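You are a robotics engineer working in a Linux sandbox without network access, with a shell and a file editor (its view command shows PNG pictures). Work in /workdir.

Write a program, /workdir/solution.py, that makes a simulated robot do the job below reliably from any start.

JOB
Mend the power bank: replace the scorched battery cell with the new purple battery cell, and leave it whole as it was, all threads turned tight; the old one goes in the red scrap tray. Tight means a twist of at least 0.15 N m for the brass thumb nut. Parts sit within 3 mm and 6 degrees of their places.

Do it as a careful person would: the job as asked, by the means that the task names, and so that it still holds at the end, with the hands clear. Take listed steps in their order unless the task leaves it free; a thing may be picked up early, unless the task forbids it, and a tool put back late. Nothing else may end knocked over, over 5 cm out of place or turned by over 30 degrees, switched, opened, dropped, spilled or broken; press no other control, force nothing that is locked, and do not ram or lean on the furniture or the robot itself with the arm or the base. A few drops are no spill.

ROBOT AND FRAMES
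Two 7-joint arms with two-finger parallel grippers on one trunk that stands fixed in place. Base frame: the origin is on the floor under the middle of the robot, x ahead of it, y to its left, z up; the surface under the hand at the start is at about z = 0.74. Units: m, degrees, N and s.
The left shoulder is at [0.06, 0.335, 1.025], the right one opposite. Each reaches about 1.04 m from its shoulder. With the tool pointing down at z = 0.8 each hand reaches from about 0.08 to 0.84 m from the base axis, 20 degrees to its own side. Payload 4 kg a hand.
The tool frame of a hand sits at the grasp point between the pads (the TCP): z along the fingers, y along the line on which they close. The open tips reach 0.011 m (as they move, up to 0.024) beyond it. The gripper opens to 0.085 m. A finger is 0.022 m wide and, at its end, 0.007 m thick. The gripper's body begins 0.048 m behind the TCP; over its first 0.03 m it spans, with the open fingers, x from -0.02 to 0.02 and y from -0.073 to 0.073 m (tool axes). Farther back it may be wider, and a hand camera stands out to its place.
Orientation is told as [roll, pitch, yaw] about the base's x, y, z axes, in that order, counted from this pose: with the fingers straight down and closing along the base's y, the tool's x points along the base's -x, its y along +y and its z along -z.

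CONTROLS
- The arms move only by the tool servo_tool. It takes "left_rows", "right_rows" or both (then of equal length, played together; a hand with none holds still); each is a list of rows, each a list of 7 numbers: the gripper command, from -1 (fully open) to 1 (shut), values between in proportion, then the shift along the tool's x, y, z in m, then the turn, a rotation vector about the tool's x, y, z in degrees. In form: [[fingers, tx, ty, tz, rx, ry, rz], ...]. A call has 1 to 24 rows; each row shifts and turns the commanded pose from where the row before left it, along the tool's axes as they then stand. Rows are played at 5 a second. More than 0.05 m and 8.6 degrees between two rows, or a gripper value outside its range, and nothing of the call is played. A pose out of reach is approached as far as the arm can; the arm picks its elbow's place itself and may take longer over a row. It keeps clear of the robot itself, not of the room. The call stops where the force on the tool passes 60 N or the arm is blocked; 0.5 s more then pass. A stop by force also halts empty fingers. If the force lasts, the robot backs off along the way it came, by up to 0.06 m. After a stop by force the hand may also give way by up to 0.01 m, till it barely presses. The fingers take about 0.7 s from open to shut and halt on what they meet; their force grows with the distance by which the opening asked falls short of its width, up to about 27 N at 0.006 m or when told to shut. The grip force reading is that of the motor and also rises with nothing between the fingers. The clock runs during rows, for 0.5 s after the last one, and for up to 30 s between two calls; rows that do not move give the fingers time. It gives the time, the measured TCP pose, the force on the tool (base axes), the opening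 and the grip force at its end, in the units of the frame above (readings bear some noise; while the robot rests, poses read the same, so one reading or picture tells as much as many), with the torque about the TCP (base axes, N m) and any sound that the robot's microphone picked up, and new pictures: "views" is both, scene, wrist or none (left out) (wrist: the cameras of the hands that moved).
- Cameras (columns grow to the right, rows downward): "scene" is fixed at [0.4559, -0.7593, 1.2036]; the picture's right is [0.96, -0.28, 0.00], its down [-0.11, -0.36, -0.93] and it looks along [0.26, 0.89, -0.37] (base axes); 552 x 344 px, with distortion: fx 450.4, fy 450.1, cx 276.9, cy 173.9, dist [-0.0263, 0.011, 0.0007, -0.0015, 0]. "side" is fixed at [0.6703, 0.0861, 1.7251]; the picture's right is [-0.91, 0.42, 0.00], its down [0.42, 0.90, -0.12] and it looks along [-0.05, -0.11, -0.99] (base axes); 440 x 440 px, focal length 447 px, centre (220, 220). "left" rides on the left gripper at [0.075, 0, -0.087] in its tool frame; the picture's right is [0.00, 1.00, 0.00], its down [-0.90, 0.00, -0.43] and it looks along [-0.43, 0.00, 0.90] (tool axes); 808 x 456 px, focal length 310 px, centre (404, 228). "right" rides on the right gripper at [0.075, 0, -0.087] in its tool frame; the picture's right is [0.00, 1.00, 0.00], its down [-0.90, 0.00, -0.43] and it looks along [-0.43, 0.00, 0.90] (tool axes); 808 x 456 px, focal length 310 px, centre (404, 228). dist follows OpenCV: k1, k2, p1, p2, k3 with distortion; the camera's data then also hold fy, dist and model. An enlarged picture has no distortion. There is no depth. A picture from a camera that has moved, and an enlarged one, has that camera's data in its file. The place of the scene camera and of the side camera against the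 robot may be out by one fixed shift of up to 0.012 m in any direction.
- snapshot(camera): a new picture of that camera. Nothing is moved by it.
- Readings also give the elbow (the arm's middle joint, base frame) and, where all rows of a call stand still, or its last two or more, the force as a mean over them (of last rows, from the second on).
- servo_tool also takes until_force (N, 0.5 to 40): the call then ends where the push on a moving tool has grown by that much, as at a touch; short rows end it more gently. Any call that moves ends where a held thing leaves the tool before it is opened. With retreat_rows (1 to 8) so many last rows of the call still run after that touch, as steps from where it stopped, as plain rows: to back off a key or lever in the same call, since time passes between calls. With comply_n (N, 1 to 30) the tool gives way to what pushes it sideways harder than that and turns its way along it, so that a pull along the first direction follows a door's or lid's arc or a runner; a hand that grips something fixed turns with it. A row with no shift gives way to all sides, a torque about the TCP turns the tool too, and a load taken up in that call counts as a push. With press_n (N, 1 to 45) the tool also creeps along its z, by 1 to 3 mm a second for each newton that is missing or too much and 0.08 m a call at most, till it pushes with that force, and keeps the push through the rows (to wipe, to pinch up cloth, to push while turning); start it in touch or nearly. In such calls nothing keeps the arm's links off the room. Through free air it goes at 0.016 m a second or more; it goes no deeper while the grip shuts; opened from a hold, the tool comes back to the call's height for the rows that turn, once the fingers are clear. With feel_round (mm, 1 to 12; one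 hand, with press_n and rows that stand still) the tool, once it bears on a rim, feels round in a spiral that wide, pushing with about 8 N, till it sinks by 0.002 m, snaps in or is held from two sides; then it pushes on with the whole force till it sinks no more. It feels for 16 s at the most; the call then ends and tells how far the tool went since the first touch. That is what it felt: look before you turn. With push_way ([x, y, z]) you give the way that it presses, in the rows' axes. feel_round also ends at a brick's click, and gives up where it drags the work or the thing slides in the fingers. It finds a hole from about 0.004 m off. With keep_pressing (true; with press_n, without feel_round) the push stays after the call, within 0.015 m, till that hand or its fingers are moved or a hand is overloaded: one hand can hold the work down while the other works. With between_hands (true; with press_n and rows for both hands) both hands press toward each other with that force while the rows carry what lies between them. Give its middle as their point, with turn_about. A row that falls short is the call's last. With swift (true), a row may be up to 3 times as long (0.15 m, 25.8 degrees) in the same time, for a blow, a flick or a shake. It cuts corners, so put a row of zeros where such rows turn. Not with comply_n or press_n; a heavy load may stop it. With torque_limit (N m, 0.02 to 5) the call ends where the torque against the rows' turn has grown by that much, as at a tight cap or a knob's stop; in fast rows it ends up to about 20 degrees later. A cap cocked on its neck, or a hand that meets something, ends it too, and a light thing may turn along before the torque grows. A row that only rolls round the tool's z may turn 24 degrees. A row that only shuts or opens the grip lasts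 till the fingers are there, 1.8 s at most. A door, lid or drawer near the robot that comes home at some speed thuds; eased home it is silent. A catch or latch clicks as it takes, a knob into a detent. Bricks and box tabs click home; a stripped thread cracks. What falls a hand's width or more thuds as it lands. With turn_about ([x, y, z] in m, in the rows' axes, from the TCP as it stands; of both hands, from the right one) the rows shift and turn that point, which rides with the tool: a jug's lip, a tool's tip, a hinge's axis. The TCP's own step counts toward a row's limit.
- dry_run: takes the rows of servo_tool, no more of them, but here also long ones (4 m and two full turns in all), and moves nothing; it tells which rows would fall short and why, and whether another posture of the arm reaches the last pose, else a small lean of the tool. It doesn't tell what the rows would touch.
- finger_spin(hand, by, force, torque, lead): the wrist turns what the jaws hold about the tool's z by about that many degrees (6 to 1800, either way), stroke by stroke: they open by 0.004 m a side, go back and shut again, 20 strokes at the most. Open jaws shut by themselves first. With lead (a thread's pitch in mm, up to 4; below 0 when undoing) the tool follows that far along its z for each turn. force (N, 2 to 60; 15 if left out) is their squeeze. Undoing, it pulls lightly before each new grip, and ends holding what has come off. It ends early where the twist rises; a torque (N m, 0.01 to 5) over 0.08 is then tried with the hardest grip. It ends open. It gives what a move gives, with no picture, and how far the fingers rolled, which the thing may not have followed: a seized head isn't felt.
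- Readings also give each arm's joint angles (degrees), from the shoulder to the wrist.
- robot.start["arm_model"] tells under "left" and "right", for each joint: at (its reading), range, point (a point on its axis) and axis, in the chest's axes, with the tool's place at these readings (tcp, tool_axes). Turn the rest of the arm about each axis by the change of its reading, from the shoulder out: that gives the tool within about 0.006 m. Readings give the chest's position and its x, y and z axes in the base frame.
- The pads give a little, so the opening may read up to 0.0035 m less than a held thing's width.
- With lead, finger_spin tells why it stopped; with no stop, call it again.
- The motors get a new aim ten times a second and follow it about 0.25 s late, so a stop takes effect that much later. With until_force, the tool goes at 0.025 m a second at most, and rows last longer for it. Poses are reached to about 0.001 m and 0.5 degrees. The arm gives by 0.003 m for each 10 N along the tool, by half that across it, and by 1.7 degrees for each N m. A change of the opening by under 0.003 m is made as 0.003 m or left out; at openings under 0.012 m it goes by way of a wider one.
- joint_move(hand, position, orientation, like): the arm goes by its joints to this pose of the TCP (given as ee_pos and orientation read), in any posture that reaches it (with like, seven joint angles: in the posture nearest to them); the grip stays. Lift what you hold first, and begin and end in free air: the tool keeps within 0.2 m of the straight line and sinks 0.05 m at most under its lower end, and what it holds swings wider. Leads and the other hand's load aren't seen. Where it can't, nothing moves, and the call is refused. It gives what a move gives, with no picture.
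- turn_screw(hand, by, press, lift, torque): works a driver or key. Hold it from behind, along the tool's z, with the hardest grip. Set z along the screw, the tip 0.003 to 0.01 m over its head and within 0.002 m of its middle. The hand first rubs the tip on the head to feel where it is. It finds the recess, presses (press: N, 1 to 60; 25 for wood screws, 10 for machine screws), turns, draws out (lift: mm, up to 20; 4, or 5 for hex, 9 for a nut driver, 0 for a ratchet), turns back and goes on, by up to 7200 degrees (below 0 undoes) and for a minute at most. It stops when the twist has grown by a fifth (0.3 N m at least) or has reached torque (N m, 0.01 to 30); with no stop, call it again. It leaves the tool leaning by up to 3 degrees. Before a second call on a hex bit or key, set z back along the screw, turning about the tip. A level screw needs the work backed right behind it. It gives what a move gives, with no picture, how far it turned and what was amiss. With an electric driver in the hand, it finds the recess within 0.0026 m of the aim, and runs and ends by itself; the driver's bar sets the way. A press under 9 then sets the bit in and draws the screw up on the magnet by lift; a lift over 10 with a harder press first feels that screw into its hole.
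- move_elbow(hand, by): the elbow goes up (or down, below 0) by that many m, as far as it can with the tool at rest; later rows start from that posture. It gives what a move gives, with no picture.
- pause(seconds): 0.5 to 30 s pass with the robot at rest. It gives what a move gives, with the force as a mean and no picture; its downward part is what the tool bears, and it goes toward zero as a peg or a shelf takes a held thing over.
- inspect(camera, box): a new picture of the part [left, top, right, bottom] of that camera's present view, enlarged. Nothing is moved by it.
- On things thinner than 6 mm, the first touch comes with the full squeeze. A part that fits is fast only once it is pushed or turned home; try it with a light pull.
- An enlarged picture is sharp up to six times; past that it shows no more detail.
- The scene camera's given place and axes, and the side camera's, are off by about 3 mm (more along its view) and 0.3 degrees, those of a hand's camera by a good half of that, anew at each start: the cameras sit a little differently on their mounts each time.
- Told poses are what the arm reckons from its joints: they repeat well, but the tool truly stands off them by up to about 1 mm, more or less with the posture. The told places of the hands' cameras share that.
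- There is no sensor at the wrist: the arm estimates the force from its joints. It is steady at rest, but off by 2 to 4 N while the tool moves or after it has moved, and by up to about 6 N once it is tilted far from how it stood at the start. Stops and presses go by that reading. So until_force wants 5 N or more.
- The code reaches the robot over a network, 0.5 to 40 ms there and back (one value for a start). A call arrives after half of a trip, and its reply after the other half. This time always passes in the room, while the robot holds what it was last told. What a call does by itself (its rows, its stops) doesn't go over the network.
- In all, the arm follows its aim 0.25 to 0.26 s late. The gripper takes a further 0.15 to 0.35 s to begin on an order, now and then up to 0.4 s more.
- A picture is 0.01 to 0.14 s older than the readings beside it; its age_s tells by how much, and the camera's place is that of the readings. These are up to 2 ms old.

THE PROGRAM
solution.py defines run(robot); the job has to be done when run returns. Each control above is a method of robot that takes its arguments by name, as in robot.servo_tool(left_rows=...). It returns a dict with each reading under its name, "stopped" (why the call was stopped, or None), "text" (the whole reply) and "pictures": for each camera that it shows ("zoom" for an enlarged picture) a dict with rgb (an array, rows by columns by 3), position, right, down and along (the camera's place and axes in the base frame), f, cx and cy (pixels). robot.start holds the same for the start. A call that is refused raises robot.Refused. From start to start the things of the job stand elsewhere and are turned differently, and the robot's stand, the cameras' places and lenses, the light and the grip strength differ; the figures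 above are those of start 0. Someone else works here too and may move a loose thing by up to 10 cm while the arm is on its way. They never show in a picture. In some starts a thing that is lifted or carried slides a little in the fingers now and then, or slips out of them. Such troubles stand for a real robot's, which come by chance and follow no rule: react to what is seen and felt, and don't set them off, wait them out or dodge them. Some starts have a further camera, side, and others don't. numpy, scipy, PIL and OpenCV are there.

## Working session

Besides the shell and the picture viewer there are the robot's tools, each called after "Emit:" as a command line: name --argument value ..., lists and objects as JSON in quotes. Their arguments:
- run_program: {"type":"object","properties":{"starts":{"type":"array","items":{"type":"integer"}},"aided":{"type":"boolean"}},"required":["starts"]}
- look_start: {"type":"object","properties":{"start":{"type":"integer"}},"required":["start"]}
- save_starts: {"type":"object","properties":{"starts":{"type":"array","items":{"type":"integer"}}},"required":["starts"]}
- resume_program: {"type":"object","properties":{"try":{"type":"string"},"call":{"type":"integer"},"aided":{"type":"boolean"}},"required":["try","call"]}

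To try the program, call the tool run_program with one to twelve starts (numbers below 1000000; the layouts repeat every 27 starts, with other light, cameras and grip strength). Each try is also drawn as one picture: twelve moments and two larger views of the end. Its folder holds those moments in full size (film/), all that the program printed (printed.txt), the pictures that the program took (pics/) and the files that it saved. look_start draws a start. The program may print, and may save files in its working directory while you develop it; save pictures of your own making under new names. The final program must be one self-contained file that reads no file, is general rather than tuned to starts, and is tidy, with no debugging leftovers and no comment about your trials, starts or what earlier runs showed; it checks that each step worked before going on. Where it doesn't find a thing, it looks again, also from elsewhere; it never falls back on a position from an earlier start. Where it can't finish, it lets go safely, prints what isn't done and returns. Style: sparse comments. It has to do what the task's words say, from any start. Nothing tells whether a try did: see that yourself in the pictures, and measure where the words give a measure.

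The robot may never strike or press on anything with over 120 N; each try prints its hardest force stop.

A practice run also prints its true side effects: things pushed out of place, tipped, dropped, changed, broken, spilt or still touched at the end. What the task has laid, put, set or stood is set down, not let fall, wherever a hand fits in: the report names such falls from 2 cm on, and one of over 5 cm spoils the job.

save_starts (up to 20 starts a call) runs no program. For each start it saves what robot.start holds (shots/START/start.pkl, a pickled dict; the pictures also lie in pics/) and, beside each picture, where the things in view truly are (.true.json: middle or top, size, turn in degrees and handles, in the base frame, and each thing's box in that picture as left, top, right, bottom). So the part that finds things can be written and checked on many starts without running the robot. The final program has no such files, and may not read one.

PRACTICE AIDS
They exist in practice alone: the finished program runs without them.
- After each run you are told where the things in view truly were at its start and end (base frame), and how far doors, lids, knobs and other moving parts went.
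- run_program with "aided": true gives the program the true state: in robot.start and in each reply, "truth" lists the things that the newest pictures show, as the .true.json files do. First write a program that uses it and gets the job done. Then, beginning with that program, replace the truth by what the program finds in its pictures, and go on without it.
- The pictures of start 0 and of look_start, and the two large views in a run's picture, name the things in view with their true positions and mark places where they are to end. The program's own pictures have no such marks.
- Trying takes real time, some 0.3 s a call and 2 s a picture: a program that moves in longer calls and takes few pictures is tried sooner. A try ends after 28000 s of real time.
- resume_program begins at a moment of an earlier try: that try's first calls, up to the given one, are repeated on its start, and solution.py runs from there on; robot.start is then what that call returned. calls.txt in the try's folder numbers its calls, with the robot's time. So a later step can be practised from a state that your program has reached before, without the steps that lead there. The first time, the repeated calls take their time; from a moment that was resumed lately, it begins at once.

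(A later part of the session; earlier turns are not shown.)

```bash
cd /workdir && sed -n 1,330p src/h_job.py
```

```text
# ---------------------------------------------------------------- handling parts

HOVER = 50
NUDGES = ((0, 0), (0, -0.8), (0, 0.8), (0, 0), (0.9, 0), (-0.9, 0), (0, 0), (0, 1.4), (0, -1.4))


class Handling(Bench):
    def merit(self, hand, tool, opening, part):
        """How well a hand fits in at a part: at most 8, below 0 where it does not."""
        if not hand.can_work_at(tool):
            return -np.inf
        points = np.vstack([apply(tool @ shift(z=-back), hand_points(opening)) for back in (0, 10, 25, HOVER)])
        bank = [self.bank, *(p for p in self.parts if p.seated)] if part.seated else []
        gap = min(self.room(points, part, *bank), self.room_behind(points, part))
        return min(gap, 8) - 3 * max(2 - gap, 0) - 40 * max(hand.stretch(tool) - 0.66, 0) - hand.stretch(tool)

    def choose_grip(self, part, grips):
        """The best grip with its merit; the merit is below 0 if none of them is free."""
        best, choice = (-np.inf, None), (-np.inf, None)
        for grip in sorted(grips, key=lambda g: g.cost):
            if 8 - grip.cost < best[0]:
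                break
            merit = self.merit(grip.hand, part.pose @ grip.tool, grip.opening, part)
            if merit - grip.cost > best[0]:
                best, choice = (merit - grip.cost, grip), (merit, grip)
        return choice

    def two_views(self, hand, thing, T):
        """A whole picture, and an enlarged one of a thing's place."""
        middle = T[:3, 3] + hand.pose[:3, 0] * 0.025 * (thing.span > 150)
        return [hand.look(), hand.look(middle, np.clip(1.5 * thing.span, 70, 130))]

    def close_views(self, hand, thing):
        if thing.span < 150:
            return [hand.look(thing.pose[:3, 3], thing.span + 45)]
        return [hand.look()] if thing is self.cover else self.two_views(hand, thing, thing.pose)

    def close_on(self, part, grips):
        """Look at a part from close by and shut the fingers on it. Returns the grip."""
        grip = self.choose_grip(part, grips)[1]
        if grip is None:
            raise Failed(f"the {part.name} is out of reach")
        hand = grip.hand
        hand.open(grip.opening)
        self.travel(hand, part.pose @ grip.tool @ shift(z=-HOVER))
        thing = self.bank if part.seated and part not in self.nuts else part
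        before = part.pose
        self.expect(thing, self.close_views(hand, self.outermost(thing)))
        if part in self.nuts:
            part.pose = part.pose @ turn(Z, yaw_of(inv(part.pose) @ before))
        tool = part.pose @ grip.tool
        hand.settle(tool @ shift(z=-25))
        if hand.feel(tool) and distance(hand.pose, tool) > 3.5:
            raise Setback(f"something is in the fingers' way at the {part.name}")
        hand.shut()
        if abs(hand.gap - grip.width) > 3:
            raise Setback(f"the fingers missed the {part.name}")
        return grip

    def pick(self, part, grips):
        grip = self.close_on(part, grips)
        grip.hand.take(part, grip)
        grip.hand.held = part.tidy(grip.hand.held, -Z)
        return grip.hand

    def let_go(self, hand):
        if hand.opening == 0:
            hand.open(min(hand.grip.opening if hand.load else round(hand.gap) + 10, WIDE_OPEN))
        hand.bracing = False
        if hand.aim[2, 3] < MAT_Z + 0.09:
            hand.rise(HOVER)

    def set_down(self, hand, T):
        """Put the held part down at a pose and see that it lies there."""
        part, tool = hand.load, T @ inv(hand.held)
        self.travel(hand, at_least(raised(tool, 12), self.passing_height(hand, tool, tool)))
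        if hand.lower(tool) > 8:
            self.blocked.append((part.outline(), T))
            raise Setback(f"something is in the way of the {part.name}")
        self.let_go(hand)
        self.spots.pop(part, None)
        part.pose = pose(np.r_[part.pose[:2, 3], T[2, 3]], T[:3, :3])
        if self.sight(part, self.close_views(hand, part)) is None:
            part.astray = True
            raise Setback(f"the {part.name} does not lie where it was put")

    def plan_places(self):
        waiting = [p for p in (self.cover, self.retainer, self.board, *self.nuts) if p.seated]
        self.spots = {}
        self.spots = self.arrange(waiting, *self.surroundings())[1]

    def park(self, hand, later=()):
        """Put the held part on a free place of the mat, from where one of the later grips can take it."""
        part = hand.load
        grip = hand.grip._replace(tool=inv(hand.held))
        planned = self.spots.pop(part, None)
        if planned and not later and hand.can_work_at(planned[0] @ grip.tool):
            return self.set_down(hand, planned[0])
        things, zones = self.surroundings()
        maps = self.room_map(things), self.room_map(things + zones)
        rows = np.vstack([self.places(part, [grip, other], *maps) - (other.cost, 0, 0, 0) for other in later or [grip]])
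        if not len(rows):
            raise Failed(f"there is no room for the {part.name}")
        self.set_down(hand, self.on_mat(part, rows[rows[:, 0].argmax()]))

    def grip_for(self, part, seat):
        """A grip with which a part can be put at a pose; one that lies awkwardly is first laid on the mat."""
        def fitting():
            return [g for g in part.grips(self.hands) if g.hand.can_work_at(seat() @ g.tool)]

        if self.choose_grip(part, fitting())[0] < 0:
            self.park(self.pick(part, part.awkward_grips(self.hands)), fitting())
        grip = self.choose_grip(part, fitting())[1]
        if grip is None:
            raise Setback(f"the {part.name} cannot be brought to its place from where it lies")
        return grip

    def take_bearings(self, part, grip):
        """Measure the bank with the empty hand, from the very pose in which it will bring the part.

        Returns the part's place, and the camera's error there.
        """
        hand = grip.hand
        hand.open(grip.opening)
        self.travel(hand, raised(self.bank.pose @ part.seat @ grip.tool, part.travel + 9))
        views = self.two_views(hand, part, self.bank.pose @ part.seat)
        seen = self.expect(self.bank, views)
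        play = self.stud_offset(part, seen, views[1]) if part in self.nuts else np.eye(4)
        return self.bank.pose @ play @ part.seat, self.bank.pose @ inv(seen)

    def stud_offset(self, nut, bank, view):
        """The cover has play on the studs, so the stud itself is looked for."""
        foot = bank @ shift(y=nut.seat[1, 3] / MM, z=NUT_Z)
        T, score = fit(stud_shape(), foot, [view], 2.5, 0, spread((1.5, 1.5, 0.01), 0.01))
        return pose((inv(foot) @ T)[:3, 3]) if score > 0.5 and distance(T, foot) < 2.5 else np.eye(4)

    def check_hold(self, hand, error):
        """Measure how the part sits in the fingers."""
        part, is_nut = hand.load, hand.load in self.nuts
        closing = np.abs(hand.held[1, :3]) > 0.7
        askew = 0.3 if part is self.cover else 1.5
        slack = spread(np.where(closing, 1.5, 4), np.where(closing, 6, askew) + 10 * Z * is_nut)
        views = self.two_views(hand, part, part.pose)[::-1]
        fits = []
        for tilt in (0, -5, 5, -10, 10):
            guess = hand.pose @ turn(Y, tilt) @ hand.held
            T, score = fit(part.shape, guess, views, 7, 15 if is_nut else 3, slack)
            fits.append((T, score - 0.02 * max(0, distance(T, part.pose) - 2)))
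            if fits[-1][1] > 0.72:
                break
        T, score = max(fits, key=lambda result: result[1])
        if score < part.sure:
            raise Setback(f"the {part.name} does not sit well in the fingers")
        hand.held = part.tidy(inv(hand.pose) @ error @ T, -Z)

    def bring_home(self, part, seat=None, resting=0):
        """Fetch a part and lower it till it rests that high (mm) over its seat.

        Returns the hand, and its pose for the seat.
        """
        grip = self.grip_for(part, seat or (lambda: self.bank.pose @ part.seat))
        place, error = self.take_bearings(part, grip)
        hand = self.pick(part, [grip])
        self.travel(hand, raised(place @ inv(hand.held), part.travel + 9))
        self.check_hold(hand, error)
        for _ in range(3):
            tool = pose(place[:3, :2] @ NUDGES[part.misses % len(NUDGES)] * MM) @ place @ inv(hand.held)
            hand.move(at_least(tool, hand.aim[2, 3]))
            hand.settle(raised(tool, part.travel + 3), 0.2 if part is self.cover else 0.4)
            height = hand.lower(raised(tool, resting))
            if part is self.cover and height > part.travel - 4:
                height = hand.feel_in(tool)
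            if -3 - resting < height < (3.2 if part in self.nuts else 2.4):
                return hand, tool
            part.misses += 1
            hand.move(raised(tool, part.travel + 9 + 0.05 * part.span), stride=8)
            self.check_hold(hand, error)
        raise Setback(f"the {part.name} does not go into its place")

    def leave_seated(self, hand):
        part = hand.load
        self.let_go(hand)
        part.seated = True
        self.place_bank(self.bank.pose)

    def off_seat(self, part, hand):
        """How far (mm) the part is seen from its seat at its worst corner."""
        views, is_nut = self.two_views(hand, part, part.pose), part in self.nuts
        T, score = fit(part.shape, part.pose, views[::-1], 6, 15 if is_nut else 4, LYING if is_nut else PITCHED,
                       others=[(self.bank.shape, self.bank.pose)] if part is self.new_cell else ())
        bank = self.sight(self.bank, views)
        if score < part.sure or bank is None:
            return np.inf
        corners = np.zeros((1, 3)) if is_nut else part.shape.corners()
        return np.linalg.norm(apply(part.tidy(T), corners) - apply(bank @ part.seat, corners), axis=1).max() / MM

    def check_seat(self, part, hand, felt_right=True):
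        if not felt_right or self.off_seat(part, hand) > 2.9 + part.span / 110:
            part.seated, part.astray = False, True
            raise Setback(f"the {part.name} does not sit right")


# ---------------------------------------------------------------- the job

STROKE = 300
ON_CLIPS = 7
READY_POSTURE = [0, 30, 0, 80, 0, 70, 0]


class Job(Handling):
    def get_ready(self):
        for hand in self.hands:
            hand.call("joint_move", hand=hand.name, position=self.rest_pose(hand)[:3, 3].tolist(),
                      orientation=[0, 0, 180], like=READY_POSTURE)
        for hand in self.hands:
            for x, y in ((0.7, 0.2), (0.75, 0.1), (0.65, 0.3), (0.75, 0.35)):
                self.travel(hand, tool_pose((x, y * hand.side, 1.0), 180, np.radians(-25) * Y))
                if hand.calibrate():
                    break
        for thing in (self.mat, self.bank, self.tray, self.new_cell):
            self.find(thing)
        self.find(self.cradle, needed=False)

    def review(self):
        """See where everything is now."""
        self.last_survey = None
        things = [t for t in (self.bank, self.tray, self.cradle, *self.parts) if t.pose is not None and not t.seated]
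        view = self.survey(self.mat.pose[:3, 3])[1]
        for thing in sorted(things, key=lambda t: not t.astray):
            if thing.astray or self.sight(thing, [view]) is None:
                self.find(thing, needed=thing is not self.cradle)
        self.spots, self.blocked = {}, []

    def recover(self):
        for hand in self.hands:
            if not hand.load:
                self.let_go(hand)
        for hand in self.hands:
            if hand.load:
                self.park(hand)
        if self.new_cell.pose is not None:
            self.review()

    # ------------------------------------------------------------ nuts

    def hold_nut(self, nut):
        """One hand steadies the bank by its cover, the other grips the nut."""
        worker = self.worker_for(nut)
        self.close_on(self.cover, [Grip(0.1 * abs(lean + 5), worker.other,
                                        self.cover.tool(180 - 90 * worker.side, lean, along=-85 * worker.side),
                                        self.cover.width, self.cover.opening) for lean in (0, -5, -10)])
        worker.other.bracing = True
        return self.close_on(nut, nut.grips([worker]))

    def regrip(self, hand, nut, stroke):
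        """Take the nut anew, with the wrist wound back for a stroke of twice that many degrees."""
        hand.open(nut.opening)
        hand.twirl(hand.yaw() - hand.easy_yaw - stroke)
        hand.shut()

    def run_nut(self, hand, nut, turns):
        """Turn the nut along the free part of its thread in long strokes, clockwise above 0."""
        way, left = np.sign(turns), 360 * abs(turns)
        while left > 1:
            stroke = min(left, STROKE / 2 + way * (hand.yaw() - hand.easy_yaw))
            hand.twirl(way * stroke, PITCH)
            left -= stroke
            self.regrip(hand, nut, way * (STROKE / 2 if way > 0 else min(STROKE / 2, left)))

    def tighten(self, hand, nut):
        """Turn in small steps till the nut is tight. Returns whether it is.

        The twist reading is rough, so the main sign is that the fingers ride over the nut's ribs, at 0.2 N m or more.
        """
        twists, ribs = [], 0
        for _ in range(4):
            gaps = []
            for _ in range(STROKE // 8):
                hand.twirl(8, PITCH)
                twists.append(hand.torque)
                if hand.gap > min(gaps, default=hand.gap) + 0.55:
                    ribs, gaps = ribs + 1, []
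                gaps.append(hand.gap)
                if ribs == 3 or np.mean(twists[-4:]) > np.mean(twists[:8]) + 0.42:
                    return True
            self.regrip(hand, nut, STROKE / 2)
        return False

    def spin_off(self, hand, nut):
        """Undo the last of the thread. Returns whether the hand is left holding the loose nut."""
        for _ in range(5):
            hand.call("finger_spin", hand=hand.name, by=-720, force=30, lead=-PITCH)
            if hand.gap < nut.width + 4:
                hand.opening = 0
                return not hand.feel(raised(hand.aim, 14), 12)
            hand.opening = round(hand.gap)
        return False

    def unscrew(self, nut):
        if nut.seated:
            if not self.spots:
                self.plan_places()
            grip = self.hold_nut(nut)
            hand = grip.hand
            if nut.untouched:
                nut.untouched = False
                self.run_nut(hand, nut, 0.8 - THREAD_LENGTH / PITCH)
            if not self.spin_off(hand, nut):
                raise Setback("the nut does not come off")
            hand.take(nut, grip)
            self.let_go(hand.other)
            self.park(hand)
        else:
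            self.take_off(nut)

    def screw_on(self, nut):
        end = np.sign(nut.seat[1, 3])

        def on_stud():
            nut.seat = shift(y=end * STUD_Y, z=NUT_Z + THREAD_LENGTH) @ turn(Z, yaw_of(inv(self.bank.pose) @ nut.pose))
            return self.bank.pose @ nut.seat

        if nut.seated:
            self.unscrew(nut)
        self.leave_seated(self.bring_home(nut, on_stud)[0])
        hand = self.hold_nut(nut).hand
        self.run_nut(hand, nut, THREAD_LENGTH / PITCH - 0.55)
        tight = self.tighten(hand, nut)
```

```bash
cd /workdir && sed -n '331,$p' src/h_job.py; cat src/z_debug.py
```

```text
        self.let_go(hand)
        nut.seat = shift(y=end * STUD_Y, z=NUT_Z)
        self.place_bank(self.bank.pose)
        self.check_seat(nut, hand, tight)
        self.let_go(hand.other)

    # ------------------------------------------------------------ cover, board and retainer

    def take_off(self, part):
        if part.seated and not self.spots:
            self.plan_places()
        skin = apply(inv(self.bank.pose) @ part.pose, part.shape.skin())
        if part.seated or self.bank.outline().gap_to(skin).min() < 12 * MM:
            grips = part.grips(self.hands)
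            if part in self.spots:
                grips = [g for g in grips if g.hand.can_work_at(self.spots[part][0] @ g.tool)] or grips
            was_seated = part.seated
            hand = self.pick(part, grips)
            if was_seated:
                hand.rise(part.travel + 2, stride=5)
            self.park(hand)

    def put_on(self, part):
        if not part.seated:
            hand = self.bring_home(part)[0]
            self.leave_seated(hand)
            self.check_seat(part, hand)

    # ------------------------------------------------------------ cells

    def find_scorched_cell(self):
        hand, view = self.survey(self.bank.pose[:3, 3], 0.2)
        self.expect(self.bank, [view])
        wrapper = np.array([(x, y, CELL_Z + 7) for x in (-4, -2, 2, 4) for y in range(-18, 19, 3)]) * MM
        purple = [view.share("purple", apply(self.bank.pose @ shift(y=slot), wrapper)) for slot in SLOTS]
        if sorted(purple)[1] < 2 * min(purple) + 0.2:
            raise Setback("no cell stands out as scorched")
        slot = SLOTS[np.argmin(purple)]
        self.filled = tuple(s for s in SLOTS if s != slot)
        self.bank.shape = base_shape(self.filled)
        marks = [np.array([(MARK_X, slot + k * MARK_Y + y, MARK_Z) for y in (-1.5, 0, 1.5)]) * MM for k in (-1, 1)]
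        red = [view.share("red", apply(self.bank.pose, mark)) for mark in marks]
        self.old_cell.seat = shift(y=slot, z=CELL_Z)
        self.new_cell.seat = self.old_cell.seat @ turn(Z, 180 * (red[1] > red[0] + 0.5)) @ shift(y=0.1)
        self.old_cell.seated = True
        self.place_bank(self.bank.pose)

    def press_bank(self, hand):
        """Hold the bank down by its rim, with the fingers astride the cell next to the scorched one."""
        def tool():
            rim = self.bank.pose @ shift(y=self.old_cell.seat[1, 3] / MM + 55 * hand.side, z=PLATE_Z)
            return tips_on(rim, 180 - 90 * hand.side, 42, 29)

        hand.open(29)
        self.travel(hand, raised(tool(), HOVER))
        self.expect(self.bank, [hand.look()])
        hand.settle(raised(tool(), 22))
        if hand.lower(tool()) > 4:
            raise Setback("the fingers do not get down to the bank's rim")
        hand.rise(-9, stride=2)
        hand.bracing = True

    def in_slot(self, cell):
        """Whether the clips may have hold of a cell."""
        T = inv(self.bank.pose @ cell.seat) @ cell.pose
        return (np.abs(T[:3, 3]) < (0.005, 0.012, 0.014)).all() and abs(T[1, 1]) > 0.93

    def pull_cell(self, cell):
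        hand = self.right if cell.seat[1, 3] < -0.01 else self.left
        self.retire(hand)
        self.press_bank(hand.other)
        yaw = 180 + 90 * hand.side * np.sign((inv(self.bank.pose) @ cell.pose)[1, 1])
        self.pick(cell, [Grip(0.1 * abs(lean), hand, cell.tool(yaw, lean), cell.width, cell.opening)
                         for lean in (-6, -12, -18)])
        try:
            hand.rise(cell.travel + 3, stride=2.5)
        except Setback:
            hand.open(cell.opening)
            cell.astray = True
            raise
        self.let_go(hand.other)
        self.retire(hand.other)
        return hand

    def place_in_tray(self, hand, held):
        """The best pose for the scorched cell in the tray, or None."""
        cell, best = self.old_cell, (0, None)
        for y, yaw, roll in itertools.product((0, -10, 10, -18, 18), range(0, 360, 15), (0, -7, 7, -14, 14)):
            T = self.tray.pose @ shift(y=y, z=4 + cell.rest_z) @ turn(Z, yaw) @ turn(Y, roll)
            tool = T @ inv(held)
            if hand.can_work_at(tool):
                points = np.vstack([apply(T, cell.shape.skin()), apply(tool, hand_points(cell.opening))])
                gap = self.room(points, cell)
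                merit = min(gap, 8) - 0.1 * abs(roll) - 0.02 * abs(y) - 0.004 * abs(attitude(tool)[0] - 180)
                best = max(best, (merit, T), key=lambda b: b[0])
        return best[1]

    def scrap_cell(self):
        cell = self.old_cell
        if cell.seated or (np.abs((inv(self.tray.pose) @ cell.pose)[:3, 3]) > (0.03, 0.05, 0.02)).any():
            self.carry_to_tray(cell)
        self.parts.remove(cell)

    def carry_to_tray(self, cell):
        grips = [g for g in cell.grips(self.hands, (0, -12, 12)) if self.place_in_tray(g.hand, inv(g.tool)) is not None]
        hand = self.pull_cell(cell) if self.in_slot(cell) else self.pick(cell, grips or cell.awkward_grips(self.hands))
        T = self.place_in_tray(hand, hand.held)
        if T is None:
            self.park(hand, grips)
            raise Setback("the scorched cell needs another grip to reach the tray")
        self.travel(hand, raised(T @ inv(hand.held), 45))
        self.expect(self.tray, [hand.look()])
        T = self.place_in_tray(hand, hand.held)
        if T is None:
            raise Setback("the tray is out of reach")
        self.set_down(hand, T)

    def press_cell(self, hand, tool):
        """Press the cell into its clips with the shut fingertips. Returns whether it is felt to be down."""
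        yaw, lean = attitude(tool)[0] - yaw_of(self.bank.pose), np.degrees(np.arcsin(tool[2, 0]))
        top = tips_on(self.bank.pose @ shift(y=self.new_cell.seat[1, 3] / MM, z=CELL_Z + CELL_RADIUS), yaw, lean, 0)
        hand.move(raised(top, 20))
        hand.shut()
        down = any(hand.lower(top, force) < 2.2 for force in (25, 40))
        hand.rise(HOVER - 10)
        hand.open(self.new_cell.opening)
        return down

    def load_cell(self):
        cell = self.new_cell
        if not cell.seated:
            if self.in_slot(cell):
                self.park(self.pull_cell(cell))
            hand, tool = self.bring_home(cell, resting=ON_CLIPS)
            hand.lower(tool, 14)
            self.leave_seated(hand)
            self.check_seat(cell, hand, self.press_cell(hand, tool))

    # ------------------------------------------------------------ the whole

    def steps(self):
        inner = [self.cover, self.board, self.retainer]
        return [("look round", self.get_ready),
                *[("take a nut off", functools.partial(self.unscrew, nut)) for nut in self.nuts],
                *[(f"take the {p.name} off", functools.partial(self.take_off, p)) for p in inner],
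                ("find the scorched cell", self.find_scorched_cell),
                ("put the scorched cell in the tray", self.scrap_cell),
                ("put the new cell in", self.load_cell),
                *[(f"put the {p.name} back", functools.partial(self.put_on, p)) for p in inner[::-1]],
                *[("screw a nut on tight", functools.partial(self.screw_on, nut)) for nut in self.nuts]]

    def attempt(self, step):
        for tried in range(6):
            try:
                if tried:
                    self.recover()
                return step()
            except Setback as setback:
                print("Setback:", setback)
        raise Failed("too many setbacks")

    def stand_back(self):
        """Put down what is held and take the hands away."""
        for hand in sorted(self.hands, key=lambda h: h.load is not None):
            try:
                if hand.load:
                    self.park(hand)
            except (Setback, Failed):
                hand.feel(raised(hand.aim, -250))
            self.let_go(hand)
            self.retire(hand)


def run(robot):
    job = Job(robot)
    steps = job.steps()
    try:
        while steps:
            job.attempt(steps[0][1])
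            steps.pop(0)
        print("Done: the new cell is in, the bank is shut tight and the scorched cell lies in the tray.")
    except Failed as reason:
        print(f"Stopped: {reason}. Not done:", "; ".join(name for name, _ in steps))
    try:
        job.stand_back()
    except Setback as setback:
        print("The hands may not be clear:", setback)


# ================================================================ DEV ONLY
import pickle as _pickle, time as _time, traceback as _tb
np.set_printoptions(precision=2, suppress=True, linewidth=220)
_LOG = open("log.txt", "w")
_S = dict(t=0, calls=0, pics=0, truth=[], job=None, fits=[], rec=0)
def _log(*a): print(f"[{_S['calls']:4d} {_S['t']:6.1f}]", *a, file=_LOG, flush=True)
def _sh(T): return np.r_[T[:3, 3] * 1000, Rotation.from_matrix(T[:3, :3]).as_euler("xyz", degrees=True)].round(2)
def _name(shape):
    j = _S["job"]
    for t in [j.mat, j.bank, j.tray, j.cradle, *j.parts]:
        if t.shape.rods is shape.rods: return t.name
    return "?"
_call0 = Hand.call
def _call(self, control, **kw):
    _S["calls"] += 1
    read = self.read
    def spy(reply):
        _S["t"] = reply["time"]
        if True:
            n = self.name
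            _log("  ", n[0].upper(), control[:6], len(kw.get(n + "_rows", [])), {k: v for k, v in kw.items() if k in ("until_force", "by")} or "",
                 np.array(reply[n + "_ee_pos"]) * 1000, reply[n + "_orientation"], "F", reply[n + "_force"], *(("Tz", reply[n + "_wrist_torque"][2]) if control in ("finger_spin", "pause") or (len(kw.get(n + "_rows", [])) == 1 and abs(kw[n + "_rows"][0][6]) > 5) else ()), *(("grip", reply[n + "_grasp_force"]) if control == "finger_spin" else ()), "gap", round(reply[n + "_finger_gap"] * 1000, 1),
                 "q7", reply[n + "_joint angles"][6], (reply["stopped"] or "")[:160].replace("the force on the tool changed by as much as was asked", "TOUCH").split("TOUCH")[0] + ("TOUCH" if "as much as was asked" in (reply["stopped"] or "") else ""),
                 reply.get("sound") or "", reply.get("fingers rolled") or "", "OOR" if "out of reach" in reply["text"] else "")
            extra = [l for l in reply["text"].split("\n") if not l.startswith(("left_", "right_", "time", "chest", "stopped", "fingers rolled", "strokes", "truth", "left joints allow", "right joints allow"))]
            if extra: _log("      text:", " | ".join(extra)[:400])
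        read(reply)
    self.read = spy
    try: return _call0(self, control, **kw)
    finally: del self.read
Hand.call = _call
_look0 = Hand.look
def _look(self, *a, **k):
    v = _look0(self, *a, **k); v.index = _S["pics"]; v.truth = _S["truth"]; return v
Hand.look = _look
_KEY = {"mat": "blue work mat", "bank": "power bank", "tray": "red scrap tray", "cradle": "cell cradle", "cover": "power bank cover", "retainer": "cell retainer",
        "board": "charge board", "nut": "brass thumb nut", "scorched cell": "scorched battery cell", "new cell": "purple battery cell"}
_fit0 = fit
def fit(shape, T, views, play, swing, slack, others=(), taken=()):
    t0 = _time.process_time()
    R, score = _fit0(shape, T, views, play, swing, slack, others, taken)
    name, tr = _name(shape), ""
    if name != "?":
        low, high = shape.bounds(); c = apply(R, (low + high) / 2)
        ts = [t for t in views[0].truth if t["name"] == _KEY[name]]
        if ts:
            t = min(ts, key=lambda t: np.linalg.norm(t["centre"] - c))
            tr = f"ERR {((c - t['centre']) * 1000).round(1)} yaw {(yaw_of(R) - t['yaw']) % 180 - 90:.1f} tilt {t.get('tilt')}"
    if name != "?" or score > 0.8: _log(f"fit#{len(_S['fits'])}", name, "pic", [v.index for v in views], "play", play, f"score {score:.2f}", _sh(R), "moved", _sh(inv(T) @ R), tr, f"{_time.process_time() - t0:.1f}s")
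    pack = lambda things: [(_name(s), s.solids, P) for s, P in things]
    _S["fits"].append(dict(name=name, on=[p.name for p in (_S["job"].retainer, _S["job"].board) if p.seated] if name == "bank" else [], T0=T, T=R, score=score, play=play, swing=swing, slack=slack, others=pack(others), taken=taken, filled=_S["job"].filled,
                           views=[(v.index, v.camera, pack(v.blockers)) for v in views]))
    _pickle.dump(_S["fits"], open("fits.pkl", "wb"))
    return R, score
def _trace(cls, *names):
    for n in names:
        def make(n, f):
            def g(self, *a, **k):
                _log(">>", n, *[x.name for x in a if hasattr(x, "name")])
                t0 = _time.process_time()
                try: r = f(self, *a, **k)
                except (Setback, Failed) as e:
                    _log("!!", n, e); raise
                if n == "choose_grip" and r[1] is not None: _log("   grip", round(r[0], 1), r[1].hand.name, _sh(r[1].tool), r[1].opening)
                if n == "plan_places": _log("   spots", {p.name: _sh(s[0])[[0, 1, 5]] for p, s in self.spots.items()}, f"{_time.process_time() - t0:.1f}s")
                if n in ("off_seat", "press_cell", "lower", "tighten", "feel_in"): _log("   ->", n, round(float(r), 2))
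                if n == "stud_offset": _log("   ->", n, _sh(r)[:2])
                if n == "check_hold": _log("   held", _sh(inv(a[0].held)), "nominal", _sh(a[0].grip.tool))
                if n == "take_bearings": _log("   place", _sh(r[0]), "error", _sh(inv(r[0]) @ r[1] @ r[0]))
                return r
            return g
        setattr(cls, n, make(n, getattr(cls, n)))
_trace(Job, "get_ready", "review", "recover", "unscrew", "screw_on", "take_off", "put_on", "find_scorched_cell", "press_bank", "pull_cell", "scrap_cell", "load_cell",
       "choose_grip", "close_on", "set_down", "plan_places", "park", "take_bearings", "check_hold", "bring_home", "off_seat", "press_cell", "stud_offset", "tighten", "find", "stand_back")
_trace(Hand, "feel_in", "lower", "calibrate")
_init0 = Job.__init__
def _init(self, robot):
    _init0(self, robot); _S["job"] = self
Job.__init__ = _init
_run0 = run
class _Spy:
    def __init__(s, r): s._r = r
    def __getattr__(s, n):
        f = getattr(s._r, n)
        if n not in ("snapshot", "inspect"): return f
        def g(**k):
            reply = f(**k); _S["calls"] += 1; _S["pics"] += 1; _S["truth"] = reply.get("truth") or []
            return reply
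        return g
def run(robot):
    try: _run0(_Spy(robot))
    except Exception:
        _log(_tb.format_exc()); print("CRASH", _tb.format_exc()[-300:])
```

```bash
cd /workdir && ls runs | grep ^029; for s in 126 139 144 137 138; do echo "== $s"; cat runs/029_start$s/printed.txt; done; sed -n '440,545p' runs/029_start126/calls.txt | cut -c1-170
```

```text
029_start126
029_start135
029_start136
029_start137
029_start138
029_start139
029_start140
029_start141
029_start142
029_start143
029_start144
029_start148
== 126
Setback: the right hand does not reach its place
Setback: the nut does not come off
Setback: the nut slipped from the fingers
Setback: the nut slipped from the fingers
Setback: the nut does not go into its place
Done: the new cell is in, the bank is shut tight and the scorched cell lies in the tray.
== 139
Setback: the bank is not where it was
Setback: the bank is not where it was
Setback: the bank is not where it was
Setback: the bank is not where it was
Done: the new cell is in, the bank is shut tight and the scorched cell lies in the tray.
== 144
Setback: the nut does not sit right
Done: the new cell is in, the bank is shut tight and the scorched cell lies in the tray.
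== 137
Setback: the board slipped from the fingers
Setback: the new cell is not where it was
Setback: the bank is not where it was
Setback: the cover slipped from the fingers
Done: the new cell is in, the bank is shut tight and the scorched cell lies in the tray.
== 138
Setback: something is in the fingers' way at the new cell
Done: the new cell is in, the bank is shut tight and the scorched cell lies in the tray.
440 804.0 s servo_tool
441 804.9 s servo_tool
442 805.9 s servo_tool
443 807.4 s servo_tool
444 808.5 s servo_tool
445 809.8 s servo_tool
446 811.0 s servo_tool
447 813.4 s servo_tool
448 816.8 s servo_tool
449 816.9 s snapshot
450 818.2 s servo_tool
451 819.5 s servo_tool
452 822.9 s servo_tool
453 825.7 s servo_tool
454 827.4 s servo_tool
455 827.4 s snapshot
456 833.3 s servo_tool
457 836.9 s servo_tool
458 837.0 s snapshot
459 838.3 s servo_tool
460 839.2 s servo_tool
461 841.4 s servo_tool
462 843.0 s servo_tool
463 844.4 s servo_tool
464 846.9 s servo_tool
465 846.9 s inspect
466 848.1 s servo_tool
467 849.1 s servo_tool
468 851.4 s servo_tool
469 852.8 s servo_tool
470 892.3 s finger_spin
471 930.9 s finger_spin
472 1012.8 s finger_spin
473 1083.1 s finger_spin
474 1123.1 s finger_spin
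475 1124.4 s servo_tool
476 1125.5 s servo_tool
477 1126.9 s servo_tool
478 1130.4 s servo_tool
479 1132.5 s servo_tool
480 1133.8 s servo_tool
481 1133.9 s snapshot
482 1138.1 s servo_tool
483 1140.8 s servo_tool
484 1144.1 s servo_tool
485 1144.1 s snapshot
486 1145.4 s servo_tool
487 1146.4 s servo_tool
488 1147.3 s servo_tool
489 1149.4 s servo_tool
490 1151.1 s servo_tool
491 1152.4 s servo_tool
492 1154.6 s servo_tool
493 1154.6 s inspect
494 1155.9 s servo_tool
495 1156.8 s servo_tool
496 1157.7 s servo_tool
497 1160.1 s servo_tool
498 1161.2 s servo_tool
499 1199.3 s finger_spin
500 1265.5 s finger_spin
501 1333.7 s finger_spin
502 1404.3 s finger_spin
503 1406.0 s servo_tool
504 1407.1 s servo_tool
505 1408.5 s servo_tool
506 1411.7 s servo_tool
507 1415.0 s servo_tool
508 1416.2 s servo_tool
509 1417.5 s servo_tool
510 1419.6 s servo_tool
511 1421.1 s servo_tool
512 1421.2 s snapshot
513 1422.9 s servo_tool
514 1423.0 s snapshot
515 1423.4 s inspect
516 1423.8 s inspect
517 1427.9 s servo_tool
518 1429.9 s servo_tool
519 1433.1 s servo_tool
520 1433.1 s snapshot
521 1434.4 s servo_tool
522 1435.4 s servo_tool
523 1436.3 s servo_tool
524 1437.2 s servo_tool
525 1439.4 s servo_tool
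526 1441.0 s servo_tool
527 1442.5 s servo_tool
528 1445.5 s servo_tool
529 1445.5 s inspect
530 1447.5 s servo_tool
531 1448.4 s servo_tool
532 1449.4 s servo_tool
533 1451.7 s servo_tool
534 1452.8 s servo_tool
535 1491.0 s finger_spin
536 1528.5 s finger_spin
537 1594.7 s finger_spin
538 1663.2 s finger_spin
539 1742.0 s finger_spin
540 1743.8 s servo_tool
541 1744.9 s servo_tool
542 1746.2 s servo_tool
543 1749.4 s servo_tool
544 1754.2 s servo_tool
545 1755.3 s servo_tool
```

```bash
cd /workdir && cat dev.py rv.py mont.py fake.py; cat sm.sh lg.sh
```

```text
import glob,json,pickle,sys
from PIL import Image
for f in sorted(glob.glob('/workdir/src/[a-y]_*.py')): exec(compile(open(f).read(),f,'exec'))
np.set_printoptions(precision=3,suppress=True,linewidth=200)
def load(f):
    d=json.load(open(f[:-4]+'.json'));d['rgb']=np.array(Image.open(f).convert('RGB'));return d
def told(p):
    A=np.array([p['right'],p['down'],p['along']]).T
    return pose(p['position'],Rotation.from_matrix(A).as_matrix())
def draw(view,items,k=1):
    im=cv2.resize(view.rgb,None,fx=k,fy=k,interpolation=cv2.INTER_CUBIC)
    for shape,T in items:
        p,n,_=view.edges(shape,T)
        if not len(p): continue
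        uv=view.project(apply(T,p))
        off,found=view.nearest_edges(uv,n,max(1.5,0.3*view.scale(apply(T,p).mean(0))))
        for u,f in zip(uv,found): cv2.circle(im,tuple(int(x) for x in np.round(((u+.5)*k-.5)*16)),16,(0,255,0) if f else (255,0,255),-1,cv2.LINE_AA,4)
    return im
def save(ims,f='/tmp/m.png',cols=2,w=None):
    if w: ims=[cv2.resize(i,(w,int(i.shape[0]*w/i.shape[1])),interpolation=cv2.INTER_AREA) for i in ims]
    h=max(i.shape[0] for i in ims);w=max(i.shape[1] for i in ims)
    M=Image.new('RGB',(w*cols,h*((len(ims)+cols-1)//cols)))
    for k,i in enumerate(ims): M.paste(Image.fromarray(i),((k%cols)*w,(k//cols)*h))
    M.save(f)
def sh(T): return np.r_[T[:3,3]*1000,Rotation.from_matrix(T[:3,:3]).as_euler('xyz',degrees=True)].round(2)
NOMINAL=pose([0.075,0,-0.0866],np.array([[0,1,0],[-np.cos(np.radians(25.5)),0,-np.sin(np.radians(25.5))],[-np.sin(np.radians(25.5)),0,np.cos(np.radians(25.5))]]).T)
def ext(g): return 0.0102+np.sqrt(0.05715**2-(0.0376-(0.085-g)/2)**2)-0.043
def grip_block(g):
    s=Shape();e=ext(g)*1000;h=g*500
    for k in(-1,1):
        s.solid((-11,11),(k*h,k*(h+8)),(e-38,e));s.solid((-8,8),(k*h,k*(h+17)),(e-45,e-8))
        s.solid((-14,14),(k*h,k*(h+26)),(e-70,e-35));s.solid((-20,20),(k*(h*.5+5),k*(h*.5+58)),(-100,-34))
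    s.solid((-20,20),(-60,60),(-100,-55))
    return s
def bundle(x0,prior,scene,reaches=(2,1.2,.8,.5,.4,.4),verbose=False):
    """scene(x)-> list of (view,camera,shape,T)"""
    keys=list(x0);x=np.array([x0[k] for k in keys],float);a=x.copy();sg=np.array([prior.get(k,2.) for k in keys])
    for reach in reaches:
        M=[]
        for v,cam,s,T in scene(dict(zip(keys,x))):
            v.camera=cam;eye=apply(inv(T),cam[:3,3]);p,t=s.edges(eye)
            idx=np.where(v.clear(apply(T,p))&~s.hides(p,eye,-.25*MM))[0]
            if not len(idx): M.append(None);continue
            p,n,_=v.edges(s,T);sc=v.scale(apply(T,p).mean(0));uv=v.project(apply(T,p))
            o,f=v.nearest_edges(uv,n,max(1.5,reach*sc))
            M.append((idx[f],n[f],((uv*n).sum(1)+o)[f],max(.45,.2*reach*sc),sc))
        def res(x,mm=False):
            r=[]
            for (v,cam,s,T),m in zip(scene(dict(zip(keys,x))),M):
                if m is None: continue
                v.camera=cam;p,_=s.edges(apply(inv(T),cam[:3,3]))
                r.append(((v.project(apply(T,p[m[0]]))*m[1]).sum(1)-m[2])/(m[4] if mm else m[3]))
            return r if mm else np.concatenate(r)
        for _ in range(3):
            r=res(x);J=np.array([(res(x+1e-4*e)-r)/1e-4 for e in np.eye(len(x))]).T
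            w=.25/(1+(r/1.5)**2)**2;H=(J.T*w)@J+np.diag(sg**-2.)
            x=x-np.linalg.solve(H,(J.T*w)@r+(x-a)/sg**2)
    if verbose: print('median mm',[round(float(np.median(abs(r))),2) for r in res(x,True) if len(r)])
    return dict(zip(keys,x)),dict(zip(keys,np.sqrt(np.diag(np.linalg.inv(H)))))
def tw(x,n): return twist(np.r_[[x[n+k]*MM for k in'xyz'],np.radians([x[n+k] for k in'abc'])])
def six(n,v=(0,)*6): return {n+k:w for k,w in zip('xyzabc',v)}
def pp(x,skip=()): print(' '.join(f'{k}={v:.2f}' for k,v in x.items() if k not in skip))
"""rv.py RUN ids... : overlay recorded fits (id suffix 'r' = refit with the present code)"""
exec(open('/workdir/dev.py').read())
def shapes(filled): return {'mat':mat_shape(),'bank':base_shape(filled),'tray':tray_shape(),'cradle':cradle_shape(),'cover':cover_shape(),'retainer':retainer_shape(),'board':board_shape(),'nut':nut_shape(),'scorched cell':cell_shape('brown'),'new cell':cell_shape('purple'),'?':fingertip_shape(85.2)}
def unpack(L):
    out=[]
    for n,sol,P in L:
        s=Shape();s.solids=sol;out.append((s,P))
    return out
def record(run,i):
    r=pickle.load(open(f'/workdir/runs/{run}/fits.pkl','rb'))[i]
    files=[f for f in sorted(glob.glob(f'/workdir/runs/{run}/pics/*.png'),key=lambda f:int(f.split('/')[-1].split('_')[0])) if '/000_' not in f]
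    r['V']=[View(load(files[k-1]),c,unpack(b)) for k,c,b in r['views']];r['shape']=shapes(r['filled'])[r['name']];r['O']=unpack(r['others'])
    for n in r.get('on',[]): r['shape']=r['shape'].carrying(shapes(())[n],np.array([0,0,DIVIDER_Z+6*(n=='board')])*MM)
    return r
def refit(r): return fit(r['shape'],r['T0'],r['V'],r['play'],r['swing'],r['slack'],others=r['O'],taken=r['taken'])
if __name__=='__main__':
    ims=[];run=None
    for a in sys.argv[1:]:
        if '_' in a: run=a;continue
        r=record(run,int(a.rstrip('r')));T,s=refit(r) if a[-1]=='r' else (r['T'],r['score'])
        print(run,a,r['name'],round(s,2),sh(T))
        for v in r['V']:
            v.blockers+=r['O'];im=draw(v,[(r['shape'],T)],900/v.size[0]);cv2.putText(im,f"{run[-7:]} {a} {r['name']} {s:.2f}",(5,20),0,.6,(255,255,0),2);ims.append(im)
    save(ims,cols=min(2,len(ims)))
import sys,glob
from PIL import Image, ImageDraw
# usage: mont.py out cols width files...
out,cols,w=sys.argv[1],int(sys.argv[2]),int(sys.argv[3]); fs=sys.argv[4:]
ims=[Image.open(f).convert('RGB') for f in fs]
import os
if os.environ.get('ROT'): ims=[i.rotate(180) for i in ims]
ims=[i.resize((w,int(i.size[1]*w/i.size[0])),Image.LANCZOS) for i in ims]
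h=max(i.size[1] for i in ims)
M=Image.new('RGB',(w*cols,h*((len(ims)+cols-1)//cols)))
for k,(i,f) in enumerate(zip(ims,fs)):
    ImageDraw.Draw(i).text((3,3),f.split('/')[-1] if len(set(x.rsplit('/',1)[0] for x in fs))==1 else f[-36:],fill=(255,255,0))
    M.paste(i,((k%cols)*w,(k//cols)*h))
M.save(out)
import sys,time,os
exec(open('/workdir/dev.py').read())
def layout(k):
    seen={}
    for f in glob.glob(f'/workdir/shots/{k}/pics/*.true.json'):
        for t in json.load(open(f))['things']:
            if 'centre' in t: seen[t['name']]=t
    b=seen['power bank cover']['centre'];P={}
    P['bank']=level(b[0],b[1],MAT_Z);P['mat']=level(b[0]+.01,b[1],MAT_Z);P['cradle']=level(b[0]+.07,b[1]-.2,MAT_Z)
    t=seen.get('red scrap tray',dict(centre=[b[0]+.082,b[1]+.19],yaw=-90));P['tray']=level(*t['centre'][:2],MAT_Z,t['yaw']+90)
    t=seen['purple battery cell'];P['new cell']=level(*t['centre'],t['yaw']+90)
    return P
class Fake:
    class Refused(Exception): pass
    def __init__(s,k):
        s.start=pickle.load(open(f'/workdir/shots/{k}/start.pkl','rb'));s.r=dict(s.start);s.t=0;s.T={};s.width=0;s.maxs=0
        for n in('left','right'):
            s.T[n]=pose(s.r[n+'_ee_pos'],Rotation.from_euler('xyz',s.r[n+'_orientation'],degrees=True).as_matrix())@DOWN
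        s.yaw={}
    def rep(s,**k):
        for n,T in s.T.items():
            s.r[n+'_ee_pos']=list(T[:3,3]);s.r[n+'_orientation']=list(Rotation.from_matrix((T@DOWN)[:3,:3]).as_euler('xyz',degrees=True))
            if n in s.yaw: s.r[n+'_joint angles']=[0]*6+[(s.yaw[n]-200)*.8 if n=='right' else (160-s.yaw[n])*.8]
        return {**s.r,'text':'','stopped':None,'time':s.t,**k}
    def joint_move(s,hand,position,orientation,like):
        s.T[hand]=tool_pose(position,orientation[2]);s.yaw[hand]=orientation[2];s.t+=14;return s.rep()
    def servo_tool(s,left_rows=None,right_rows=None,**k):
        n,rows=('left',left_rows) if left_rows else ('right',right_rows);assert 1<=len(rows)<=24
        for r in rows:
            assert np.linalg.norm(r[1:4])<=.05 and (np.linalg.norm(r[4:])<=8.6 or (np.linalg.norm(r[4:6])<1e-6 and abs(r[6])<24)) and -1<=r[0]<=1,r
            s.T[n]=s.T[n]@twist(np.r_[r[1:4],np.radians(r[4:])]);s.yaw[n]+=wrap(attitude(s.T[n])[0]-s.yaw[n])
            assert abs(s.yaw[n]-(200 if n=='right' else 160))<165,s.yaw
            h=getattr(job,n);st=h.stretch(s.T[n]);s.maxs=max(s.maxs,st)
            if st>.735: print('   OUT OF REACH',n,sh(s.T[n]),round(st,3))
        g=(1-rows[-1][0])/2*85;s.r[n+'_finger_gap']=(max(g,(h.load and h.grip.width) or s.widths.get(n,0)) if g==0 else g)*MM
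        s.n1=getattr(s,'n1',0)+1 if len(rows)==1 else 0;s.r[n+'_wrist_torque']=[0,0,.03*s.n1];s.t+=.2*len(rows)+.6;return s.rep()
    def finger_spin(s,hand,by,**k):
        s.t+=50
        if by>0: s.r[hand+'_finger_gap']=.036;return s.rep(stopped='the twist rose to the torque asked for')
        return s.rep()
class V:
    def colour_match(s,*a): return 1
    def share(s,c,p): return 0 if c=='red' else float(np.linalg.norm(p.mean(0)[:2]-job.bank.pose[:2,3]-(0,SL*MM))>.03)
def look(s,*a): global npic;npic+=1;return V()
Hand.look=look;Hand.calibrate=lambda s:True
def lower(s,target,force=0): s.feel(target);return 0
Hand.lower=lower
def fit(shape,T,views,play,*a,**k):
    if play>100:
        for t in [job.mat,job.bank,job.tray,job.cradle,job.new_cell]:
            if t.shape.rods is shape.rods: return P[t.name],1
        if shape is job.cover.shape: return P['bank']@job.cover.seat,1
    return T,1
cg=Job.choose_grip
def choose(s,part,grips):
    t=time.time();r=cg(s,part,grips)
    if r[1]:
        robot.widths[r[1].hand.name]=r[1].width
        if V1 or r[0]<4 or part is s.new_cell: print('   grip',part.name,round(r[0],1),r[1].hand.name,'cost',round(r[1].cost,1),'yaw/lean',round(attitude(part.pose@r[1].tool)[0]),np.degrees(attitude(part.pose@r[1].tool)[1]),r[1].opening,f'{time.time()-t:.1f}s')
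    else: print('   no grip',part.name)
    return r
Job.choose_grip=choose
def plan_view(job,extra):
    im=np.full((640,420,3),235,np.uint8)
    def px(p): q=apply(inv(job.mat.pose),p);return np.c_[q[:,0]*1000+150,320-q[:,1]*1000].astype(np.int32)
    def poly(s,T,c,fill=True):
        h=cv2.convexHull(px(apply(T,s.skin(1))));cv2.fillConvexPoly(im,h,c) if fill else cv2.polylines(im,[h],True,c)
    poly(job.mat.outline(),job.mat.pose,(120,160,220))
    for t,c in((job.bank,(40,40,40)),(job.tray,(200,40,40)),(job.cradle,(240,170,190)),(job.new_cell,(140,60,200))): poly(t.outline(),t.pose,c)
    for p,(T,z) in job.spots.items(): poly(p.outline(),T,dict(cover=(150,150,150),retainer=(255,255,240),board=(30,130,60),nut=(230,200,0))[p.name]);poly(*z,(0,0,0),False)
    cv2.putText(im,extra,(5,20),0,.7,(0,0,0),2);return im
pl=Job.plan_places
def plan(s):
    t=time.time();pl(s);ims.append(plan_view(s,str(k)));print(f'   plan {time.time()-t:.1f}s',len(s.spots))
Job.plan_places=plan
ims=[];V1=len(sys.argv)==2
for k in map(int,sys.argv[1:]) if len(sys.argv)>1 else range(27):
    SL=(0,71,-71)[k%3] if 'END' in os.environ else 0;P=layout(k);robot=Fake(k);robot.widths={};job=Job(robot);npic=0;print('layout',k)
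    for name,step in job.steps():
        try: step()
        except (Setback,Failed) as e: print('   FAIL',name,e);break
    job.stand_back();print(f'   time {robot.t:.0f} pics {npic} max stretch {robot.maxs:.3f}')
save(ims,cols=min(7,len(ims)),w=280)
#!/bin/bash
# sm.sh RUNPREFIX : one-line summaries
for d in /workdir/runs/$1*; do echo == $(basename $d); grep -E '!!|-> (lower|off_seat|tighten|feel_in)|>> (put_on|load_cell|screw_on|take_off|scrap)|Traceback' $d/log.txt | sed -E 's/^\[ *[0-9]+ +[0-9.]+\] *//' | grep -vE '^!! (bring_home|close_on|set_down|park|take_bear|check_hold|pull_cell|press_bank)' | tr '\n' ';' | sed 's/-> lower /L/g; s/-> off_seat /off/g; s/>> //g; s/-> //g; s/take_off /-/g; s/put_on /+/g'; echo; done
#!/bin/bash
# lg.sh run from-pattern n
awk -v p="$2" 'f||$0~p{f=1;print}' /workdir/runs/$1/log.txt | head -n $3 | sed -E 's/ +/ /g; s/\[ /[/g; s/ \]/]/g; s/stopped in row ([0-9]+) \((left|right) hand\):/r\1/; s/ play [0-9]+//; s/ [0-9.]+s$//; s/servo_ //' | cut -c1-${4:-200}
```

```bash
cd /workdir && ls runs/029_start126 runs/029_start126/film; ls runs/029_start126/pics | grep png | tail -60 | tr '\n' ' '; sed -n '395,440p' runs/029_start126/calls.txt | tr '\n' ';'; python mont.py /tmp/m.png 2 800 runs/029_start139/pics/344_right.png runs/029_start139/pics/345_zoom.png runs/029_start139/pics/369_*.png runs/029_start139/pics/370_zoom.png; ls runs/029_start139/pics | grep png | sed -n '50,100p' | tr '\n' ' '
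```

```text
runs/029_start126:
calls.txt
film
film.png
pics
printed.txt
solution.py

runs/029_start126/film:
00_0s.png
01_56s.png
02_110s.png
03_168s.png
04_241s.png
05_393s.png
06_542s.png
07_826s.png
08_1083s.png
09_1334s.png
10_1742s.png
11_1998s.png
345_right.png 355_right.png 356_zoom.png 362_right.png 363_zoom.png 366_right.png 367_zoom.png 369_zoom.png 379_right.png 380_zoom.png 389_left.png 397_zoom.png 463_right.png 464_zoom.png 471_left.png 472_zoom.png 474_zoom.png 483_left.png 484_zoom.png 496_right.png 503_left.png 506_right.png 513_zoom.png 532_left.png 537_right.png 545_zoom.png 567_left.png 569_left.png 570_zoom.png 571_zoom.png 575_right.png 584_zoom.png 607_left.png 609_left.png 610_zoom.png 611_zoom.png 614_left.png 615_zoom.png 617_zoom.png 623_left.png 624_zoom.png 632_left.png 633_zoom.png 639_left.png 640_zoom.png 648_left.png 649_zoom.png 654_zoom.png 657_left.png 660_left.png 661_zoom.png 663_zoom.png 669_left.png 670_zoom.png 678_left.png 679_zoom.png 690_right.png 698_zoom.png 779_left.png 780_zoom.png 395 760.2 s servo_tool;396 760.9 s servo_tool;397 761.6 s servo_tool;398 762.4 s servo_tool;399 763.1 s servo_tool;400 763.9 s servo_tool;401 764.6 s servo_tool;402 765.3 s servo_tool;403 766.1 s servo_tool;404 766.9 s servo_tool;405 767.6 s servo_tool;406 768.4 s servo_tool;407 769.1 s servo_tool;408 769.8 s servo_tool;409 770.6 s servo_tool;410 771.3 s servo_tool;411 772.0 s servo_tool;412 772.8 s servo_tool;413 773.5 s servo_tool;414 774.4 s servo_tool;415 775.5 s servo_tool;416 776.8 s servo_tool;417 776.9 s snapshot;418 776.9 s inspect;419 778.4 s servo_tool;420 779.7 s servo_tool;421 780.9 s servo_tool;422 783.8 s servo_tool;423 787.8 s servo_tool;424 787.8 s snapshot;425 787.9 s inspect;426 790.1 s servo_tool;427 790.1 s inspect;428 791.4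 s servo_tool;429 792.4 s servo_tool;430 793.3 s servo_tool;431 794.2 s servo_tool;432 796.5 s servo_tool;433 797.7 s servo_tool;434 799.0 s servo_tool;435 800.6 s servo_tool;436 800.6 s snapshot;437 800.7 s inspect;438 801.9 s servo_tool;439 803.1 s servo_tool;440 804.0 s servo_tool;322_zoom.png 330_left.png 331_zoom.png 339_left.png 340_zoom.png 344_right.png 345_zoom.png 349_right.png 353_right.png 354_zoom.png 358_right.png 361_right.png 362_zoom.png 366_right.png 369_right.png 370_zoom.png 374_right.png 377_right.png 378_zoom.png 380_zoom.png 390_right.png 391_zoom.png 400_right.png 401_zoom.png 404_right.png 405_zoom.png 407_right.png 414_right.png 415_zoom.png 425_right.png 426_zoom.png 429_right.png 430_zoom.png 432_zoom.png 440_right.png 441_zoom.png 452_left.png 459_zoom.png 518_right.png 519_zoom.png 526_left.png 527_zoom.png 529_zoom.png 538_left.png 539_zoom.png 551_right.png 559_zoom.png 652_left.png 653_zoom.png 
```

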